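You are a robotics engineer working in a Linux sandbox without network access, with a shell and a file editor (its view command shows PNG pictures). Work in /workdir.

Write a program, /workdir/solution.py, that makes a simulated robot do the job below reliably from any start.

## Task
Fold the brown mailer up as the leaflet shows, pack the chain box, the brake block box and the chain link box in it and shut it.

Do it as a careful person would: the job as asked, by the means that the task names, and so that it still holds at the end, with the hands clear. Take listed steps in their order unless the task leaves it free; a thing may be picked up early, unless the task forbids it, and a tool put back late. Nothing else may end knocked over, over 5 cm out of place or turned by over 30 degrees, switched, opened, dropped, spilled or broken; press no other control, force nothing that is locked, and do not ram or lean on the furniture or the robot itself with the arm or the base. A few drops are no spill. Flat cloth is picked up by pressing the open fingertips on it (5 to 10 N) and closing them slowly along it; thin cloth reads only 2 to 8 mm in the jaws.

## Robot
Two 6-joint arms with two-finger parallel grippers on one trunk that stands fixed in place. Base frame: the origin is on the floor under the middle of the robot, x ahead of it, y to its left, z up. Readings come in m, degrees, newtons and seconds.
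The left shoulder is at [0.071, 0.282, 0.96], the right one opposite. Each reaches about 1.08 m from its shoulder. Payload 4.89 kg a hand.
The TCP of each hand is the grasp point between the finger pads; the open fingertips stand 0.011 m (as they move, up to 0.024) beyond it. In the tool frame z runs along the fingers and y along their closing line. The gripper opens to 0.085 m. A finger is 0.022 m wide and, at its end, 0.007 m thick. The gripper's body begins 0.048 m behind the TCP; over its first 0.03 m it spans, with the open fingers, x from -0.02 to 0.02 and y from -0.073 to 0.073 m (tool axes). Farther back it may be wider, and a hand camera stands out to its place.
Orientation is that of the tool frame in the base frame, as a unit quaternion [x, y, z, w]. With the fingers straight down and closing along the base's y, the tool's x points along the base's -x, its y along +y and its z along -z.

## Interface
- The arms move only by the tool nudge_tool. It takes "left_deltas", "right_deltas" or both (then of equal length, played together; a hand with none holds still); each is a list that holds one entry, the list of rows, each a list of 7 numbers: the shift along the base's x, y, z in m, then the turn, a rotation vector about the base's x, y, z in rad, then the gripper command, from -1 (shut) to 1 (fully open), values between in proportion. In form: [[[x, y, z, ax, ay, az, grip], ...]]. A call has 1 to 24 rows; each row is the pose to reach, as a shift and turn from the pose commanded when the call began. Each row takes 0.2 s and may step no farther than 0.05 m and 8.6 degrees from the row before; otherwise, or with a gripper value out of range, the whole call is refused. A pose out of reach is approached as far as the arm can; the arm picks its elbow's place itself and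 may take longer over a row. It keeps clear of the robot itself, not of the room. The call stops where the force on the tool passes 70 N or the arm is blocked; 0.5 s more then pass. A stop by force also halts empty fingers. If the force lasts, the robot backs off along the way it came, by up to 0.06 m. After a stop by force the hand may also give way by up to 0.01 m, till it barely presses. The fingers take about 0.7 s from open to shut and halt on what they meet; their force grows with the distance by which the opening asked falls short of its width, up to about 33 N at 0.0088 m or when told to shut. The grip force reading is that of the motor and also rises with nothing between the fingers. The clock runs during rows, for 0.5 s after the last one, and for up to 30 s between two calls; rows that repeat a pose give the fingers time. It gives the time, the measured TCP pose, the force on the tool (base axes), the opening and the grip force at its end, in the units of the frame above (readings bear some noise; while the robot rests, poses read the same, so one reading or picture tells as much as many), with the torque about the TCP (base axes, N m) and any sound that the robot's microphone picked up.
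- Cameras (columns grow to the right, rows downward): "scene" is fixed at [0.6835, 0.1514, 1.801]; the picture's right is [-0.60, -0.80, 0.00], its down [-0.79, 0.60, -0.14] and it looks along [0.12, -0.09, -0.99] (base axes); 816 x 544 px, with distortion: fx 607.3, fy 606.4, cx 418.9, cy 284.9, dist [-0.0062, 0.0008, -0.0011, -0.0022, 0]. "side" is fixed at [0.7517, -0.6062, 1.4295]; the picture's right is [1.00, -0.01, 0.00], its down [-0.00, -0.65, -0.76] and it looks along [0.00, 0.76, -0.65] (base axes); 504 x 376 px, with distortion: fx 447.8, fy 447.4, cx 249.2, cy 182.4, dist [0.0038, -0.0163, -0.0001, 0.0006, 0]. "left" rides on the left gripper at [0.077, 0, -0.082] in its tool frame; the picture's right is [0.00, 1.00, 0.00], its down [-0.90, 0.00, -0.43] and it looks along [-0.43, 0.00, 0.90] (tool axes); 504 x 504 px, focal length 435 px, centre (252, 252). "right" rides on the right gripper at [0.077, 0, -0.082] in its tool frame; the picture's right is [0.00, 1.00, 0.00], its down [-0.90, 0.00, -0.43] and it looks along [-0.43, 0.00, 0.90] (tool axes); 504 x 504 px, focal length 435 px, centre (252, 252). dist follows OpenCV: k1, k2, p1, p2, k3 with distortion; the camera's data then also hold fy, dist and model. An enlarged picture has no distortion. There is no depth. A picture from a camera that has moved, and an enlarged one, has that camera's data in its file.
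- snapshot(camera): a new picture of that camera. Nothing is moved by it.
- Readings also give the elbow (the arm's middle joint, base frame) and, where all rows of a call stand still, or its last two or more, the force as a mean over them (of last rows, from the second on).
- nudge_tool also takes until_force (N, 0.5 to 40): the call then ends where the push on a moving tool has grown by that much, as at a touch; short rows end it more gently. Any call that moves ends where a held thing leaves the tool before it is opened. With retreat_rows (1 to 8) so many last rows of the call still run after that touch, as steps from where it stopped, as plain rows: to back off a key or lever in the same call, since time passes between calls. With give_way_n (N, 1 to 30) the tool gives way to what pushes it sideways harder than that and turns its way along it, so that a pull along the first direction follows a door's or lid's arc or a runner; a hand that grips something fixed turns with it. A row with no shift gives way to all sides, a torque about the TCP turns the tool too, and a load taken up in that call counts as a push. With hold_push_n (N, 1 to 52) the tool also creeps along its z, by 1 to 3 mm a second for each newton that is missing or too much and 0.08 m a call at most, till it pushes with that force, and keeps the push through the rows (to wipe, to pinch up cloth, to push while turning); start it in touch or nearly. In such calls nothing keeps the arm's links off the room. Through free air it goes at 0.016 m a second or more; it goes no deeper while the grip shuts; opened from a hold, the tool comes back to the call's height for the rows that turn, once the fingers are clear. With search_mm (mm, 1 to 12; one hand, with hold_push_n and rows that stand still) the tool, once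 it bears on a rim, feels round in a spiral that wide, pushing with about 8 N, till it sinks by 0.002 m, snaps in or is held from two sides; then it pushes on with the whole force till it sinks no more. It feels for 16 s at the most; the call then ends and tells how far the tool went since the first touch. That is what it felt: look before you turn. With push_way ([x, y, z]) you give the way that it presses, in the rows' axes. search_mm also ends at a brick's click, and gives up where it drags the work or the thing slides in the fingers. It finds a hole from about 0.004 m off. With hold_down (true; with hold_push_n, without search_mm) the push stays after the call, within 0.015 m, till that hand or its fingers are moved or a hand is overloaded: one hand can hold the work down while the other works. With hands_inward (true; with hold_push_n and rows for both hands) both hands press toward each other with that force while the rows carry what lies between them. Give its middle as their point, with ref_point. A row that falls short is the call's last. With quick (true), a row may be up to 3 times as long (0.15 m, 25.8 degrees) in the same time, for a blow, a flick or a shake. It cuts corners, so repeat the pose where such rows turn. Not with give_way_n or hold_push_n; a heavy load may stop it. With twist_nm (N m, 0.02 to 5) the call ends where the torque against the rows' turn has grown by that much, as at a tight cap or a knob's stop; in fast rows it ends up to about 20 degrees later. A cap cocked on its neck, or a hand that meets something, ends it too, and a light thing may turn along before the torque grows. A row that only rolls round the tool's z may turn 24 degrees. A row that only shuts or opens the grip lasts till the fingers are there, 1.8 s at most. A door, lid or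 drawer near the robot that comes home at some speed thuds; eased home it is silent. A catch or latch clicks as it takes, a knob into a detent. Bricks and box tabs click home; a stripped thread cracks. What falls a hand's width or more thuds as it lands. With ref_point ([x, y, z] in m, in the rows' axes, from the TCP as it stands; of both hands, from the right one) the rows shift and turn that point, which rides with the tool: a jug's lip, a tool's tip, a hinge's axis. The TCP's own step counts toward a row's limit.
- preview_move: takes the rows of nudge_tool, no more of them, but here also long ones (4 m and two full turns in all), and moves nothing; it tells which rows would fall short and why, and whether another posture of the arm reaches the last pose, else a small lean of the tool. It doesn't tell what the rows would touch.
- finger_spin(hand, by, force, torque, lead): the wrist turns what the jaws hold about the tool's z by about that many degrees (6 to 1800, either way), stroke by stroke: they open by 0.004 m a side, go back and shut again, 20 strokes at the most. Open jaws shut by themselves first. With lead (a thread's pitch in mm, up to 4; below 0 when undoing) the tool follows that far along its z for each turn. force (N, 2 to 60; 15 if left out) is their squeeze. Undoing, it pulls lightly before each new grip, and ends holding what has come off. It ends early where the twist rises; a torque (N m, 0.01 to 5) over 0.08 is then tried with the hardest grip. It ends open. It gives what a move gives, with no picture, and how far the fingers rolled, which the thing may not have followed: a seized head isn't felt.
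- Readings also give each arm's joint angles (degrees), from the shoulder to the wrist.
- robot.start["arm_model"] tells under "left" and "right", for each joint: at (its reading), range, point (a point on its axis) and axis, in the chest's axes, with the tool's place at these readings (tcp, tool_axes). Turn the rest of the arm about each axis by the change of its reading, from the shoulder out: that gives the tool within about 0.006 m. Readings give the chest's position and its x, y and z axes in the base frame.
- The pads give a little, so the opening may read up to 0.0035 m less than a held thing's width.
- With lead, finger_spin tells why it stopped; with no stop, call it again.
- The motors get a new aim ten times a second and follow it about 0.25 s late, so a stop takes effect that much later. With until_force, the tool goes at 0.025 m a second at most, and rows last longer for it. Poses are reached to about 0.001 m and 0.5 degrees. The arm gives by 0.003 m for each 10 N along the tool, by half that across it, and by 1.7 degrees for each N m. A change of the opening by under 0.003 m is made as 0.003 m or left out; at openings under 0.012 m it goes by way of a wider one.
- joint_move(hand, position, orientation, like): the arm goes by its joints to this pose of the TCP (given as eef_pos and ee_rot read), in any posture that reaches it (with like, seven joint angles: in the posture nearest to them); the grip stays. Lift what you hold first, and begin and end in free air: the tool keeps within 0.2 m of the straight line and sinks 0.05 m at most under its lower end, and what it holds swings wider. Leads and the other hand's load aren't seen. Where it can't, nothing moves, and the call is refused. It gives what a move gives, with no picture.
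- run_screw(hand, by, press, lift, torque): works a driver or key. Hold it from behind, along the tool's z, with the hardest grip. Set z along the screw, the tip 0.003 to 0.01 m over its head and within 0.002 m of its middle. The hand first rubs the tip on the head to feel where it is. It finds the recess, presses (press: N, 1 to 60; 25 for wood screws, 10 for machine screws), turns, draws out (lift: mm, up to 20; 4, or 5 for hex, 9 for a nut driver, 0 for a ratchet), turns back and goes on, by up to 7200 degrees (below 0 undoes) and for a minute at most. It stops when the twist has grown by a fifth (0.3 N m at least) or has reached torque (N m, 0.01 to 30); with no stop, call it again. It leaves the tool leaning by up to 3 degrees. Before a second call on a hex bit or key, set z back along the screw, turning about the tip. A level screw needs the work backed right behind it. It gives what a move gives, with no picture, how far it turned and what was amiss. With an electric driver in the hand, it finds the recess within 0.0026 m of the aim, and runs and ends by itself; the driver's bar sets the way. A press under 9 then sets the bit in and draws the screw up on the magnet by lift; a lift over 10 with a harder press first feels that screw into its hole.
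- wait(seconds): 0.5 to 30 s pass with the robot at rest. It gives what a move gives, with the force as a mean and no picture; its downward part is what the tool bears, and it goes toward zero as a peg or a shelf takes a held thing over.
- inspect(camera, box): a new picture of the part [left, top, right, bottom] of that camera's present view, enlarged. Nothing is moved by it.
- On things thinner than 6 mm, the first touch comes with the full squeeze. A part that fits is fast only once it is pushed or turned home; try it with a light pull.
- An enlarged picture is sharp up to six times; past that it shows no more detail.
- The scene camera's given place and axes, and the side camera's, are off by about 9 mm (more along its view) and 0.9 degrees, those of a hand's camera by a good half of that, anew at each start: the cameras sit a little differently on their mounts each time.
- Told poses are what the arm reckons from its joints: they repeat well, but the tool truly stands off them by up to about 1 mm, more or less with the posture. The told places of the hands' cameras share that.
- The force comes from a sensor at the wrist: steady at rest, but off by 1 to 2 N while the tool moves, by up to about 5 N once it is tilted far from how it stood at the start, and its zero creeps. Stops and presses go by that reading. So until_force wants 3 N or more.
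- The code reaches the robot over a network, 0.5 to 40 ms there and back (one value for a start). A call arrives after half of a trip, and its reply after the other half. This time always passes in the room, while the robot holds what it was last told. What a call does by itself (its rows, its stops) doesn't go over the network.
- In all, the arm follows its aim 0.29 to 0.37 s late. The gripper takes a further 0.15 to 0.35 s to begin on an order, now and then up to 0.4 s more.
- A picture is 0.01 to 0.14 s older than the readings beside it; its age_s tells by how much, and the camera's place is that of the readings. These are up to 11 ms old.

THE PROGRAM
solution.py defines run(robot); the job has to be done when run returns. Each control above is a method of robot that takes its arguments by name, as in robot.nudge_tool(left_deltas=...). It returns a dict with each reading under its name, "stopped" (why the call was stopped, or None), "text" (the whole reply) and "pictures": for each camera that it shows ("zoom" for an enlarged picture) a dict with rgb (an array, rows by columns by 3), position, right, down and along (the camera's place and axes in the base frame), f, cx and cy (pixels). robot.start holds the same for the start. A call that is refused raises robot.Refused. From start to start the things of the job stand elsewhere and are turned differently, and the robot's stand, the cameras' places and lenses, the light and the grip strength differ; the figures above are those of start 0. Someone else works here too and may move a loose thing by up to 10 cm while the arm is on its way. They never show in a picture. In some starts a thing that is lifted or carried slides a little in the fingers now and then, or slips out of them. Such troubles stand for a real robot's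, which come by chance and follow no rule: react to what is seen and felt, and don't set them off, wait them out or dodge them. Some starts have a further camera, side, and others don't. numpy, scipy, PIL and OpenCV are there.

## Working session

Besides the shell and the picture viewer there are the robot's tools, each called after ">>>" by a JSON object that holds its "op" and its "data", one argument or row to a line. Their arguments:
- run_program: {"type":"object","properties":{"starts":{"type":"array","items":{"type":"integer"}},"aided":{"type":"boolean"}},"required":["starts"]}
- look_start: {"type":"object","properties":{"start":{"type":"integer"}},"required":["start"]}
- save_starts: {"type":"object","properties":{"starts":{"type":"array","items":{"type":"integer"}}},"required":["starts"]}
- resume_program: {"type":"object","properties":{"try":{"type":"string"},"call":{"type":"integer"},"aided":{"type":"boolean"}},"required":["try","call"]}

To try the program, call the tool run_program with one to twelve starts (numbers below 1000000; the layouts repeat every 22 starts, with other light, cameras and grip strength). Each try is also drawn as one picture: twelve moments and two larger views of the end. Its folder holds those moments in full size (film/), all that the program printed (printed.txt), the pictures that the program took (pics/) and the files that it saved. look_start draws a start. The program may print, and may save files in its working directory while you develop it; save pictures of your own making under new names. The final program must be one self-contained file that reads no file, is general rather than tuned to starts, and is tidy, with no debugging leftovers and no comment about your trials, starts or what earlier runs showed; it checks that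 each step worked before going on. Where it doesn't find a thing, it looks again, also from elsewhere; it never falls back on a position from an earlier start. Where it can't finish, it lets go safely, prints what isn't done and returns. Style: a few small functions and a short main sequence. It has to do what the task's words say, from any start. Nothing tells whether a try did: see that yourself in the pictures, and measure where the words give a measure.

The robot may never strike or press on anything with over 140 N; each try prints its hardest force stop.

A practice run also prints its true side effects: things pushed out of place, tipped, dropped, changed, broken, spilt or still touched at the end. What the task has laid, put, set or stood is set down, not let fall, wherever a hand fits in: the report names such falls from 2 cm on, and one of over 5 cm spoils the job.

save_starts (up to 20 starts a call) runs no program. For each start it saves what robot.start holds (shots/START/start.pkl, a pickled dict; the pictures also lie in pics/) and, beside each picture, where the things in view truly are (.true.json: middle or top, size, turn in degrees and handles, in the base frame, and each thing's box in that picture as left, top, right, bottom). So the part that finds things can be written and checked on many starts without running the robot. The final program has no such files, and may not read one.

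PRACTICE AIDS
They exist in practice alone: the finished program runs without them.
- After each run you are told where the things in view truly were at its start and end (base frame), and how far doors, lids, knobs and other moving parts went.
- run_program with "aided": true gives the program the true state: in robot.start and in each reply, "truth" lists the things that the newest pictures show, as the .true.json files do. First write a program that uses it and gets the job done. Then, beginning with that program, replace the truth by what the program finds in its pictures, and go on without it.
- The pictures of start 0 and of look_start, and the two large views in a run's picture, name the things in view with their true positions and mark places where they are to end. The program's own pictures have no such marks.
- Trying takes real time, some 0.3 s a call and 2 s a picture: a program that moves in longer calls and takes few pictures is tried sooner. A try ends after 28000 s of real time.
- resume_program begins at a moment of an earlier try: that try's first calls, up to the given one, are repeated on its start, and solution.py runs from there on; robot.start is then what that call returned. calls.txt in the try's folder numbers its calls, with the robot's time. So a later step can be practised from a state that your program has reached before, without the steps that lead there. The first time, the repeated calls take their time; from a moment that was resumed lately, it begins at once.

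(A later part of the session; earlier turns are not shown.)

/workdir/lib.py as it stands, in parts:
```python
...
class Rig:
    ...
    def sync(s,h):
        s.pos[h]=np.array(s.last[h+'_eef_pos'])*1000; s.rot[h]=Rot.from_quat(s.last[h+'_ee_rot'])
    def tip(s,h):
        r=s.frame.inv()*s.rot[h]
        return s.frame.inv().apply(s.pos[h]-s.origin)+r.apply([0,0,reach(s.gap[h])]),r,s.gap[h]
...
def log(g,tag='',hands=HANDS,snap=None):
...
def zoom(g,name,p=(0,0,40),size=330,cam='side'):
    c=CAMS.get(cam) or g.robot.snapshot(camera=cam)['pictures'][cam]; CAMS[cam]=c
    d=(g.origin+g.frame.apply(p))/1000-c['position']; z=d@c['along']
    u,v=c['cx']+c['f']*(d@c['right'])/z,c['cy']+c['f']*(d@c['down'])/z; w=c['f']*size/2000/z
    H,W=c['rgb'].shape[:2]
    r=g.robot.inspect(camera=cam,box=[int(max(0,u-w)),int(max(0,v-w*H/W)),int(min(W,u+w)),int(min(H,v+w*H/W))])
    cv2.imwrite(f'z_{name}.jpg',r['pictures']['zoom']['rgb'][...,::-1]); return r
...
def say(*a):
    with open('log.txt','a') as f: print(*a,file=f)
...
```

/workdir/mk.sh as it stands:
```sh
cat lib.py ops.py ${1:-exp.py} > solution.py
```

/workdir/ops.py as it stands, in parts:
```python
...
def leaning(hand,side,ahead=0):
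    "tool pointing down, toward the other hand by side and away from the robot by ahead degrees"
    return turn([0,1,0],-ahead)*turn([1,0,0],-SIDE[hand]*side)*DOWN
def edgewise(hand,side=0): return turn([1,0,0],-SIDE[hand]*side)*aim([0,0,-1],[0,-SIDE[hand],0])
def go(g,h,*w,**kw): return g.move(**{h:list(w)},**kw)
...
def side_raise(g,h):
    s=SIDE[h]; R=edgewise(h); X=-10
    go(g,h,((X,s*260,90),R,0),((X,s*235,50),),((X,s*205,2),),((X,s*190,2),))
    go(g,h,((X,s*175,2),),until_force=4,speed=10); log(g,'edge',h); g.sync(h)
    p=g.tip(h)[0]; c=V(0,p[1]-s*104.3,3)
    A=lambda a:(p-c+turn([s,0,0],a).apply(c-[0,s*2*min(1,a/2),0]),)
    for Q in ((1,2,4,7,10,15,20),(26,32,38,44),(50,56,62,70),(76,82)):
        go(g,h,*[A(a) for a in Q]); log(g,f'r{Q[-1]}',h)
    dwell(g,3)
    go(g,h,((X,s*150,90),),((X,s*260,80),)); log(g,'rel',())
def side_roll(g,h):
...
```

```bash
cd /workdir && python3 - <<'EOF'
s=open('ops.py').read()
s=s.replace("go(g,h,((X,s*260,90),R,0),((X,s*235,50),),((X,s*205,2),),((X,s*190,2),))","go(g,h,((X,s*250,100),edgewise(h,25),0),((X,s*198,8),),((X,s*190,2.5),R))").replace("((X,s*175,2),)","((X,s*175,2.5),)")
open('ops.py','w').write(s)
EOF
tail -3 runs/038_start12/calls.txt && cat > exp.py <<'EOF'
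def main(g):
    side_raise(g,'right'); side_roll(g,'right')
EOF
sh mk.sh
```

```text
88 217.9 s nudge_tool
89 220.4 s nudge_tool
90 224.4 s nudge_tool
```

>>> {"op": "resume_program", "data": {
  "try": "038_start12",
  "call": 89,
  "aided": true
}}

```text
start 12: the program ran to its end; ended at 257 s after 21 calls; force stops 0; side effects: mailer is still touched; mailer left back ear is still touched; mailer right side is still touched; mailer right inner is still touched; mailer left side is still touched; picture: runs/039_start12/film.png
truly, at the start (base frame, m): brown mailer middle [0.752, 0.211, 0.741], turned -90.0 degrees; chain box middle [0.687, -0.18, 0.758], turned 104.0 degrees; brown mailer inside top [0.756, 0.211, 0.743], turned -90.0 degrees; brake block box middle [0.772, -0.157, 0.758], turned 99.0 degrees; chain link box middle [0.857, -0.148, 0.757], turned 106.0 degrees; brown mailer left front ear middle [0.661, 0.326, 0.741], turned to -0.0 degrees (shut 90.0, open 0.0); brown mailer front wall middle [0.66, 0.211, 0.741], turned to 0.0 degrees (shut 90.0, open 0.0); brown mailer left outer wall middle [0.752, 0.341, 0.741], turned to -0.0 degrees (shut 90.0, open 0.0); brown mailer left wall top middle [0.752, 0.381, 0.741], turned to 0.0 degrees (shut 90.0, open 0.0); order board middle [0.773, -0.162, 0.744], turned 102.0 degrees; brown mailer left inner wall middle [0.752, 0.42, 0.741], turned to 0.0 degrees (shut 90.0, open 0.0); brown mailer right front ear middle [0.661, 0.096, 0.741], turned to -0.0 degrees (shut 90.0, open 0.0); brown mailer left back ear middle [0.844, 0.327, 0.741], turned to 0.0 degrees (shut 90.0, open 0.0); brown mailer back wall middle [0.846, 0.212, 0.741], turned to -0.0 degrees (shut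 90.0, open 0.0); brown mailer right outer wall middle [0.753, 0.081, 0.741], turned to -0.0 degrees (shut 90.0, open 0.0); brown mailer right inner wall middle [0.753, 0.002, 0.741], turned to 0.0 degrees (shut 90.0, open 0.0)
truly, at the end (base frame, m): brown mailer middle [0.666, 0.213, 0.742], turned -91.0 degrees; chain box middle [0.687, -0.18, 0.758], turned 104.0 degrees; brown mailer inside top [0.67, 0.213, 0.743], turned -91.0 degrees; brake block box middle [0.772, -0.157, 0.758], turned 99.0 degrees; chain link box middle [0.857, -0.148, 0.757], turned 106.0 degrees; brown mailer left back ear middle [0.698, 0.303, 0.776], turned to 88.4 degrees (shut 90.0, open 0.0); brown mailer right wall top middle [0.665, 0.123, 0.816], turned to 69.1 degrees (shut 90.0, open 0.0); brown mailer right inner wall middle [0.665, 0.126, 0.781], turned to 110.9 degrees (shut 90.0, open 0.0); brown mailer right outer wall middle [0.665, 0.119, 0.779], turned to 90.0 degrees (shut 90.0, open 0.0); brown mailer right front ear middle [0.629, 0.123, 0.78], turned to 89.6 degrees (shut 90.0, open 0.0); brown mailer left outer wall middle [0.667, 0.343, 0.741], turned to 0.1 degrees (shut 90.0, open 0.0); brown mailer left front ear middle [0.631, 0.302, 0.78], turned to 91.9 degrees (shut 90.0, open 0.0); brown mailer right lid wing middle [0.721, 0.103, 0.869], turned to -1.5 degrees (shut 90.0, open 0.0); brown mailer back wall middle [0.722, 0.212, 0.778], turned to 91.1 degrees (shut 90.0, open 0.0); brown mailer left inner wall middle [0.668, 0.397, 0.78], turned to 23.6 degrees (shut 90.0, open 0.0); brown mailer left lid wing middle [0.723, 0.321, 0.869], turned to -1.2 degrees (shut 90.0, open 0.0)
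truly, parts that move: brown mailer left front ear turns from 90 (shut) to 0 (open) degrees: -0 at the start, -0 to 92 on the way, 91.9 at the end; brown mailer front wall turns from 90 (shut) to 0 (open) degrees: 0 at the start, 0 to 88.9 on the way, 82.1 at the end; brown mailer left outer wall turns from 90 (shut) to 0 (open) degrees: -0 at the start, -0 to 0.1 on the way, 0.1 at the end; brown mailer left wall top turns from 90 (shut) to 0 (open) degrees: 0 at the start, 0 to 44.2 on the way, 44.1 at the end; brown mailer left inner wall turns from 90 (shut) to 0 (open) degrees: 0 at the start, 0 to 23.7 on the way, 23.6 at the end; brown mailer right front ear turns from 90 (shut) to 0 (open) degrees: -0 at the start, -0 to 89.6 on the way, 89.6 at the end; brown mailer left back ear turns from 90 (shut) to 0 (open) degrees: 0 at the start, 0 to 90.2 on the way, 88.4 at the end; brown mailer back wall turns from 90 (shut) to 0 (open) degrees: -0 at the start, -0 to 92.4 on the way, 91.1 at the end
```

```bash
cd /workdir && ./L && ./M
```

```text
== /workdir/runs/039_start12
start@221 L(31,90,6) F(-7,1,24) o2.9 R(-110,-259,90) F(0,0,-1) M=0,0,2y-1t0 bw=92 fw=82 l=-2 lbe=89 lfe=92 liw=24 llw=-1 lwt=44 rbe=89 riw=23 rwt=44
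edge@228 R(-10,-181,2) F(-1,-2,0) riw=27 row=1 rwt=67
r20@230 R(-9,-175,28) F(-1,-4,0) riw=24 row=21 rwt=60
r44@232 R(-9,-157,54) F(-1,-3,0) riw=23 row=45 rwt=46
r70@233 R(-10,-128,72) F(0,-4,1) riw=20 rlw=-3 row=72 rwt=38
r82@234 R(-10,-113,75) F(-1,-5,1) riw=18 rlw=-6 row=84 rwt=28
rel@240 M=0,0,1y-1t0 l=-4
a@244 R(-12,-116,66) F(-2,-3,0) o58.7 M=1,0,2y-1t0 rwt=32
b@246 R(-11,-77,78) F(-1,-3,-1) o58.7 lbe=88 riw=25 rlw=-3 row=86 rwt=46
c@248 R(-8,-71,51) F(0,1,2) o49.3 M=1,0,1y-1t0 bw=91 rbe=90 riw=54 rlw=-2 row=90 rwt=70
g35@249 R(-8,-78,46) F(0,2,2) o35.6 riw=69 rwt=71
g22@250 R(-8,-84,46) F(1,3,0) o22.3 riw=86
   >> ['stopped in row 2 (right hand): the held thing left the tool; the commanded pose is now the measured one']
g14@253 R(-8,-88,46) F(-1,0,0) o15.1 M=1,0,2y-1t0 riw=101 row=89 rwt=68
   >> ['stopped in row 2 (right hand): the held thing left the tool; the commanded pose is now the measured one']
g10@255 R(-8,-90,46) F(2,-1,0) o10.1 riw=110 row=90 rwt=69
g6@257 R(-8,-90,46) F(1,0,0) o9.7 riw=111
```

```bash
cd /workdir && tail -2 runs/039_start12/calls.txt && cat > exp.py <<'EOF'
def main(g):
    h='right'
    go(g,h,(None,None,0),(None,)); log(g,'shut',h)
    for i in range(4):
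        go(g,h,(g.tip(h)[0]-[0,0,5],),speed=15); log(g,'down',h); say(g.last.get('sound'))
    go(g,h,(None,None,16),(None,)); log(g,'open',h)
    go(g,h,(None,None,40),(None,)); log(g,'open',h)
    say(g.last.keys())
EOF
sh mk.sh
```

```text
109 256.7 s snapshot
110 256.8 s inspect
```

>>> {"op": "resume_program", "data": {
  "try": "039_start12",
  "call": 108,
  "aided": true
}}

```text
start 12: the program ran to its end; ended at 273 s after 8 calls; force stops 0; side effects: mailer is still touched; mailer left back ear is still touched; mailer right inner is still touched; mailer left side is still touched; picture: runs/040_start12/film.png
truly, at the start (base frame, m): brown mailer middle [0.752, 0.211, 0.741], turned -90.0 degrees; chain box middle [0.687, -0.18, 0.758], turned 104.0 degrees; brown mailer inside top [0.756, 0.211, 0.743], turned -90.0 degrees; brake block box middle [0.772, -0.157, 0.758], turned 99.0 degrees; chain link box middle [0.857, -0.148, 0.757], turned 106.0 degrees; brown mailer left front ear middle [0.661, 0.326, 0.741], turned to -0.0 degrees (shut 90.0, open 0.0); brown mailer front wall middle [0.66, 0.211, 0.741], turned to 0.0 degrees (shut 90.0, open 0.0); brown mailer left outer wall middle [0.752, 0.341, 0.741], turned to -0.0 degrees (shut 90.0, open 0.0); brown mailer left wall top middle [0.752, 0.381, 0.741], turned to 0.0 degrees (shut 90.0, open 0.0); order board middle [0.773, -0.162, 0.744], turned 102.0 degrees; brown mailer left inner wall middle [0.752, 0.42, 0.741], turned to 0.0 degrees (shut 90.0, open 0.0); brown mailer right front ear middle [0.661, 0.096, 0.741], turned to -0.0 degrees (shut 90.0, open 0.0); brown mailer left back ear middle [0.844, 0.327, 0.741], turned to 0.0 degrees (shut 90.0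, open 0.0); brown mailer back wall middle [0.846, 0.212, 0.741], turned to -0.0 degrees (shut 90.0, open 0.0); brown mailer right outer wall middle [0.753, 0.081, 0.741], turned to -0.0 degrees (shut 90.0, open 0.0); brown mailer right inner wall middle [0.753, 0.002, 0.741], turned to 0.0 degrees (shut 90.0, open 0.0)
truly, at the end (base frame, m): brown mailer middle [0.666, 0.213, 0.741], turned -91.0 degrees; chain box middle [0.687, -0.18, 0.758], turned 104.0 degrees; brown mailer inside top [0.67, 0.213, 0.743], turned -91.0 degrees; brake block box middle [0.772, -0.157, 0.758], turned 99.0 degrees; chain link box middle [0.857, -0.148, 0.757], turned 106.0 degrees; brown mailer left back ear middle [0.698, 0.303, 0.776], turned to 88.2 degrees (shut 90.0, open 0.0); brown mailer right outer wall middle [0.665, 0.119, 0.778], turned to 88.9 degrees (shut 90.0, open 0.0); brown mailer right inner wall middle [0.666, 0.136, 0.783], turned to 94.7 degrees (shut 90.0, open 0.0); brown mailer right front ear middle [0.629, 0.123, 0.78], turned to 89.3 degrees (shut 90.0, open 0.0); brown mailer right wall top middle [0.665, 0.121, 0.816], turned to 66.6 degrees (shut 90.0, open 0.0); brown mailer right back ear middle [0.696, 0.122, 0.776], turned to 89.5 degrees (shut 90.0, open 0.0); brown mailer left outer wall middle [0.668, 0.343, 0.741], turned to -0.0 degrees (shut 90.0, open 0.0); brown mailer left front ear middle [0.631, 0.302, 0.78], turned to 91.9 degrees (shut 90.0, open 0.0); brown mailer left wall top middle [0.668, 0.381, 0.744], turned to 44.1 degrees (shut 90.0, open 0.0); brown mailer back wall middle [0.722, 0.212, 0.778], turned to 91.1 degrees (shut 90.0, open 0.0); brown mailer left inner wall middle [0.668, 0.397, 0.78], turned to 23.6 degrees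 (shut 90.0, open 0.0)
truly, parts that move: brown mailer left front ear turns from 90 (shut) to 0 (open) degrees: -0 at the start, -0 to 91.9 on the way, 91.9 at the end; brown mailer front wall turns from 90 (shut) to 0 (open) degrees: 0 at the start, 0 to 82.2 on the way, 82.2 at the end; brown mailer left outer wall turns from 90 (shut) to 0 (open) degrees: -0 at the start, -0 to 0.1 on the way, -0 at the end; brown mailer left wall top turns from 90 (shut) to 0 (open) degrees: 0 at the start, 0 to 44.1 on the way, 44.1 at the end; brown mailer left inner wall turns from 90 (shut) to 0 (open) degrees: 0 at the start, 0 to 23.7 on the way, 23.6 at the end; brown mailer right front ear turns from 90 (shut) to 0 (open) degrees: -0 at the start, -0 to 92.2 on the way, 89.3 at the end; brown mailer left back ear turns from 90 (shut) to 0 (open) degrees: 0 at the start, 0 to 88.7 on the way, 88.2 at the end; brown mailer back wall turns from 90 (shut) to 0 (open) degrees: -0 at the start, -0 to 92.4 on the way, 91.1 at the end
```

```bash
cd /workdir && ./L
```

```text
== /workdir/runs/040_start12
start@258 L(31,90,5) F(-4,1,25) o3.2 R(-9,-90,46) F(1,0,0) o9.4 M=0,0,2y-1t0 bw=91 lbe=88 lfe=92 lwt=44 rbe=90 rfe=90 riw=111 rlw=-2 row=90 rwt=69
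shut@264 R(-9,-90,46) F(-1,-1,1) o9.4
down@265 R(-9,-90,46) F(-1,-4,9) o9.7 M=0,0,1y-1t0
None
down@267 R(-9,-90,44) F(-2,-3,18) o9.4
None
down@268 R(-9,-90,44) F(-4,-7,26) o9.4
None
down@269 R(-8,-90,41) F(-4,-8,29) o9.7
None
open@272 R(-9,-89,26) F(0,1,1) o16.9 liw=24 riw=105
open@273 R(-10,-90,26) F(-1,0,2) o40.7 rfe=89 riw=95 row=89 rwt=67
dict_keys(['stopped', 'text', 'time', 'left_eef_pos', 'left_ee_rot', 'left_ft_force', 'left_still pressing with', 'left_torque', 'left_opening', 'left_grip_force', 'left_joint angles', 'left_elbow', 'right_eef_pos', 'right_ee_rot', 'right_ft_force', 'right_torque', 'right_opening', 'right_grip_force', 'right_joint angles', 'right_elbow', "right joints allow a turn about the tool's z of", 'chest position', 'chest axes', 'truth', 'pictures'])
```

```bash
cd /workdir && cat > exp.py <<'EOF'
def main(g):
    h='right'; s=-1
    go(g,h,(None,None,13),(None,)); log(g,'loose',h)
    go(g,h,((20,s*89.5,32),leaning(h,0,25))); log(g,'lean',h)
    go(g,h,((20,s*89.5,9),),until_force=8,speed=20); log(g,'touch',h)
    for F in (15,30):
        go(g,h,*[(None,)]*6,hold_push_n=F,push_way=[0,0,-1]); log(g,'down',h); g.sync(h)
    go(g,h,(None,None,8),(None,)); log(g,'shut',h)
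    go(g,h,*[(None,)]*6,hold_push_n=40,push_way=[0,0,-1]); log(g,'down',h); g.sync(h)
    go(g,h,(None,None,16),((20,s*89.5,45),)); log(g,'open',h)
    go(g,h,(None,None,40),(None,)); log(g,'open',h)
EOF
sh mk.sh
```

```text
(no output)
```

>>> {"op": "resume_program", "data": {
  "try": "039_start12",
  "call": 108,
  "aided": true
}}

```text
start 12: the program ran to its end; ended at 273 s after 10 calls; force stops 0; side effects: mailer is still touched; mailer left back ear is still touched; mailer right inner is still touched; mailer left side is still touched; picture: runs/041_start12/film.png
truly, at the start (base frame, m): brown mailer middle [0.752, 0.211, 0.741], turned -90.0 degrees; chain box middle [0.687, -0.18, 0.758], turned 104.0 degrees; brown mailer inside top [0.756, 0.211, 0.743], turned -90.0 degrees; brake block box middle [0.772, -0.157, 0.758], turned 99.0 degrees; chain link box middle [0.857, -0.148, 0.757], turned 106.0 degrees; brown mailer left front ear middle [0.661, 0.326, 0.741], turned to -0.0 degrees (shut 90.0, open 0.0); brown mailer front wall middle [0.66, 0.211, 0.741], turned to 0.0 degrees (shut 90.0, open 0.0); brown mailer left outer wall middle [0.752, 0.341, 0.741], turned to -0.0 degrees (shut 90.0, open 0.0); brown mailer left wall top middle [0.752, 0.381, 0.741], turned to 0.0 degrees (shut 90.0, open 0.0); order board middle [0.773, -0.162, 0.744], turned 102.0 degrees; brown mailer left inner wall middle [0.752, 0.42, 0.741], turned to 0.0 degrees (shut 90.0, open 0.0); brown mailer right front ear middle [0.661, 0.096, 0.741], turned to -0.0 degrees (shut 90.0, open 0.0); brown mailer left back ear middle [0.844, 0.327, 0.741], turned to 0.0 degrees (shut 90.0, open 0.0); brown mailer back wall middle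 [0.846, 0.212, 0.741], turned to -0.0 degrees (shut 90.0, open 0.0); brown mailer right outer wall middle [0.753, 0.081, 0.741], turned to -0.0 degrees (shut 90.0, open 0.0); brown mailer right inner wall middle [0.753, 0.002, 0.741], turned to 0.0 degrees (shut 90.0, open 0.0)
truly, at the end (base frame, m): brown mailer middle [0.666, 0.212, 0.742], turned -90.0 degrees; chain box middle [0.687, -0.18, 0.758], turned 104.0 degrees; brown mailer inside top [0.67, 0.212, 0.743], turned -90.0 degrees; brake block box middle [0.772, -0.157, 0.758], turned 99.0 degrees; chain link box middle [0.857, -0.148, 0.757], turned 106.0 degrees; brown mailer left back ear middle [0.698, 0.303, 0.776], turned to 88.3 degrees (shut 90.0, open 0.0); brown mailer right inner wall middle [0.666, 0.127, 0.781], turned to 108.5 degrees (shut 90.0, open 0.0); brown mailer right outer wall middle [0.666, 0.119, 0.778], turned to 89.8 degrees (shut 90.0, open 0.0); brown mailer right wall top middle [0.666, 0.122, 0.816], turned to 69.4 degrees (shut 90.0, open 0.0); brown mailer right front ear middle [0.629, 0.123, 0.78], turned to 89.7 degrees (shut 90.0, open 0.0); brown mailer left outer wall middle [0.667, 0.342, 0.741], turned to 0.0 degrees (shut 90.0, open 0.0); brown mailer left front ear middle [0.631, 0.302, 0.78], turned to 91.9 degrees (shut 90.0, open 0.0); brown mailer left wall top middle [0.668, 0.381, 0.744], turned to 44.1 degrees (shut 90.0, open 0.0); brown mailer back wall middle [0.722, 0.212, 0.778], turned to 91.1 degrees (shut 90.0, open 0.0); brown mailer left inner wall middle [0.668, 0.397, 0.78], turned to 23.6 degrees (shut 90.0, open 0.0); brown mailer right lid wing middle [0.722, 0.103, 0.869], turned to -1.5 degrees (shut 90.0, open 0.0)
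truly, parts that move: brown mailer left front ear turns from 90 (shut) to 0 (open) degrees: -0 at the start, -0 to 91.9 on the way, 91.9 at the end; brown mailer front wall turns from 90 (shut) to 0 (open) degrees: 0 at the start, 0 to 0 on the way, 0 at the end; brown mailer left outer wall turns from 90 (shut) to 0 (open) degrees: -0 at the start, -0 to 0.1 on the way, 0 at the end; brown mailer left wall top turns from 90 (shut) to 0 (open) degrees: 0 at the start, 0 to 44.1 on the way, 44.1 at the end; brown mailer left inner wall turns from 90 (shut) to 0 (open) degrees: 0 at the start, 0 to 23.6 on the way, 23.6 at the end; brown mailer right front ear turns from 90 (shut) to 0 (open) degrees: -0 at the start, -0 to 89.7 on the way, 89.7 at the end; brown mailer left back ear turns from 90 (shut) to 0 (open) degrees: 0 at the start, 0 to 88.4 on the way, 88.3 at the end; brown mailer back wall turns from 90 (shut) to 0 (open) degrees: -0 at the start, -0 to 91.1 on the way, 91.1 at the end
```

```bash
cd /workdir && ./L
```

```text
== /workdir/runs/041_start12
start@258 L(31,90,5) F(-4,1,25) o3.2 R(-9,-90,46) F(1,0,0) o9.4 M=0,0,2y-1t0 bw=91 lbe=88 lfe=92 liw=24 lwt=44 rfe=90 riw=111 rlw=-2 row=90 rwt=69
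loose@259 R(-9,-90,46) F(-1,2,2) o13.3 M=0,0,1y-1t0 riw=106 rwt=68
lean@260 R(20,-89,32) F(-1,1,2) o13.0 M=0,-1,1y0t0 rwt=70
touch@262 R(20,-88,17) F(-2,0,4) o13.7 riw=107
down@264 R(20,-88,16) F(-2,1,15) o13.7 riw=106
down@266 R(20,-88,16) F(-4,-3,30) o13.7
shut@268 R(20,-89,16) F(-4,-2,30) o13.3
down@270 R(20,-89,16) F(-5,-4,39) o13.3 riw=107
open@272 R(20,-90,24) F(0,0,1) o16.6 riw=108 rwt=69
open@273 R(20,-90,24) F(0,1,1) o40.3 M=0,-1,2y0t0
```

```bash
cd /workdir && cat > exp.py <<'EOF'
def main(g):
    h='right'; s=-1
    go(g,h,(None,None,13),(None,)); 
    go(g,h,((-25,s*89.5,45),leaning(h,0,40))); go(g,h,(None,None,0),(None,),(None,)); log(g,'lean',h)
    r=g.robot.snapshot(camera='right'); cv2.imwrite('z_a.jpg',r['pictures']['right']['rgb'][...,::-1])
    zoom(g,'b',(-50,-90,70),50,'right'); zoom(g,'c',(0,-90,40),200,'scene')
    r=g.robot.snapshot(camera='scene')
    for t in r['truth']:
        if 'right' in t['name'] or 'front' in t['name']: say(t['name'],g.frame.inv().apply(np.array(t['centre'])*1000-g.origin),{k:v for k,v in t.items() if k not in('name','box','centre')})
EOF
sh mk.sh
```

```text
(no output)
```

>>> {"op": "resume_program", "data": {
  "try": "039_start12",
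  "call": 108,
  "aided": true
}}

```text
start 12: the program ran to its end; ended at 263 s after 10 calls; force stops 0; side effects: mailer is still touched; mailer left back ear is still touched; mailer right side is still touched; mailer right inner is still touched; mailer left side is still touched; mailer front is still touched; picture: runs/042_start12/film.png
truly, at the start (base frame, m): brown mailer middle [0.752, 0.211, 0.741], turned -90.0 degrees; chain box middle [0.687, -0.18, 0.758], turned 104.0 degrees; brown mailer inside top [0.756, 0.211, 0.743], turned -90.0 degrees; brake block box middle [0.772, -0.157, 0.758], turned 99.0 degrees; chain link box middle [0.857, -0.148, 0.757], turned 106.0 degrees; brown mailer left front ear middle [0.661, 0.326, 0.741], turned to -0.0 degrees (shut 90.0, open 0.0); brown mailer front wall middle [0.66, 0.211, 0.741], turned to 0.0 degrees (shut 90.0, open 0.0); brown mailer left outer wall middle [0.752, 0.341, 0.741], turned to -0.0 degrees (shut 90.0, open 0.0); brown mailer left wall top middle [0.752, 0.381, 0.741], turned to 0.0 degrees (shut 90.0, open 0.0); order board middle [0.773, -0.162, 0.744], turned 102.0 degrees; brown mailer left inner wall middle [0.752, 0.42, 0.741], turned to 0.0 degrees (shut 90.0, open 0.0); brown mailer right front ear middle [0.661, 0.096, 0.741], turned to -0.0 degrees (shut 90.0, open 0.0); brown mailer left back ear middle [0.844, 0.327, 0.741], turned to 0.0 degrees (shut 90.0, open 0.0); brown mailer back wall middle [0.846, 0.212, 0.741], turned to -0.0 degrees (shut 90.0, open 0.0); brown mailer right outer wall middle [0.753, 0.081, 0.741], turned to -0.0 degrees (shut 90.0, open 0.0); brown mailer right inner wall middle [0.753, 0.002, 0.741], turned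 to 0.0 degrees (shut 90.0, open 0.0)
truly, at the end (base frame, m): brown mailer middle [0.666, 0.213, 0.741], turned -91.0 degrees; chain box middle [0.687, -0.18, 0.758], turned 104.0 degrees; brown mailer inside top [0.67, 0.213, 0.743], turned -91.0 degrees; brake block box middle [0.772, -0.157, 0.758], turned 99.0 degrees; chain link box middle [0.857, -0.148, 0.757], turned 106.0 degrees; brown mailer left back ear middle [0.698, 0.303, 0.776], turned to 88.3 degrees (shut 90.0, open 0.0); brown mailer right front ear middle [0.628, 0.123, 0.78], turned to 89.7 degrees (shut 90.0, open 0.0); brown mailer right wall top middle [0.665, 0.123, 0.816], turned to 68.2 degrees (shut 90.0, open 0.0); brown mailer right inner wall middle [0.665, 0.126, 0.781], turned to 111.7 degrees (shut 90.0, open 0.0); brown mailer right outer wall middle [0.665, 0.119, 0.778], turned to 90.0 degrees (shut 90.0, open 0.0); brown mailer left outer wall middle [0.668, 0.343, 0.741], turned to -0.0 degrees (shut 90.0, open 0.0); brown mailer left front ear middle [0.63, 0.302, 0.78], turned to 91.9 degrees (shut 90.0, open 0.0); brown mailer left wall top middle [0.668, 0.381, 0.744], turned to 44.1 degrees (shut 90.0, open 0.0); brown mailer front wall middle [0.604, 0.213, 0.777], turned to 81.5 degrees (shut 90.0, open 0.0); brown mailer back wall middle [0.722, 0.212, 0.778], turned to 91.1 degrees (shut 90.0, open 0.0); brown mailer left inner wall middle [0.668, 0.397, 0.78], turned to 23.6 degrees (shut 90.0, open 0.0)
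truly, parts that move: brown mailer left front ear turns from 90 (shut) to 0 (open) degrees: -0 at the start, -0 to 91.9 on the way, 91.9 at the end; brown mailer front wall turns from 90 (shut) to 0 (open) degrees: 0 at the start, 0 to 81.6 on the way, 81.5 at the end; brown mailer left outer wall turns from 90 (shut) to 0 (open) degrees: -0 at the start, -0 to 0.1 on the way, -0 at the end; brown mailer left wall top turns from 90 (shut) to 0 (open) degrees: 0 at the start, 0 to 44.1 on the way, 44.1 at the end; brown mailer left inner wall turns from 90 (shut) to 0 (open) degrees: 0 at the start, 0 to 23.6 on the way, 23.6 at the end; brown mailer right front ear turns from 90 (shut) to 0 (open) degrees: -0 at the start, -0 to 89.8 on the way, 89.7 at the end; brown mailer left back ear turns from 90 (shut) to 0 (open) degrees: 0 at the start, 0 to 88.4 on the way, 88.3 at the end; brown mailer back wall turns from 90 (shut) to 0 (open) degrees: -0 at the start, -0 to 91.1 on the way, 91.1 at the end
```

```bash
cd /workdir && ./L && ./M
```

```text
== /workdir/runs/042_start12
start@258 L(31,90,5) F(-4,1,25) o3.2 R(-9,-90,46) F(1,0,0) o9.4 M=0,0,2y-1t0 bw=91 lbe=88 lfe=92 liw=24 lwt=44 rfe=90 riw=111 rlw=-2 row=90 rwt=69
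lean@262 R(-25,-91,46) F(0,-2,4) o9.7 M=0,0,1y-1t0 fw=82 riw=112 rwt=68
brown mailer right front ear [-36.4 -90.6  40. ] {'handles': [[0.648, 0.123, 0.779]], 'moves': 'turns', 'axis': [-0.15, 0.0, 0.99], 'pivot': [0.603, 0.123, 0.778], 'now': 89.7, 'shut_open': [90.0, 0.0]}
brown mailer right wall top [  0.6 -90.   76. ] {'moves': 'turns', 'axis': [-1.0, 0.01, 0.0], 'pivot': [0.665, 0.119, 0.815], 'now': 68.2, 'shut_open': [90.0, 0.0]}
brown mailer right inner wall [  0.5 -87.   41. ] {'handles': [[0.665, 0.126, 0.753]], 'moves': 'turns', 'axis': [-1.0, 0.01, 0.0], 'pivot': [0.665, 0.126, 0.817], 'now': 111.7, 'shut_open': [90.0, 0.0]}
brown mailer right outer wall [  0.6 -94.   38. ] {'moves': 'turns', 'axis': [-1.0, 0.01, 0.0], 'pivot': [0.665, 0.119, 0.742], 'now': 90.0, 'shut_open': [90.0, 0.0]}
brown mailer left front ear [-37.5  88.4  40. ] {'handles': [[0.65, 0.301, 0.779]], 'moves': 'turns', 'axis': [0.15, 0.0, -0.99], 'pivot': [0.605, 0.303, 0.778], 'now': 91.9, 'shut_open': [90.0, 0.0]}
brown mailer front wall [-62.   -1.1  37. ] {'moves': 'turns', 'axis': [0.01, 1.0, 0.0], 'pivot': [0.609, 0.213, 0.741], 'now': 81.5, 'shut_open': [90.0, 0.0]}
```

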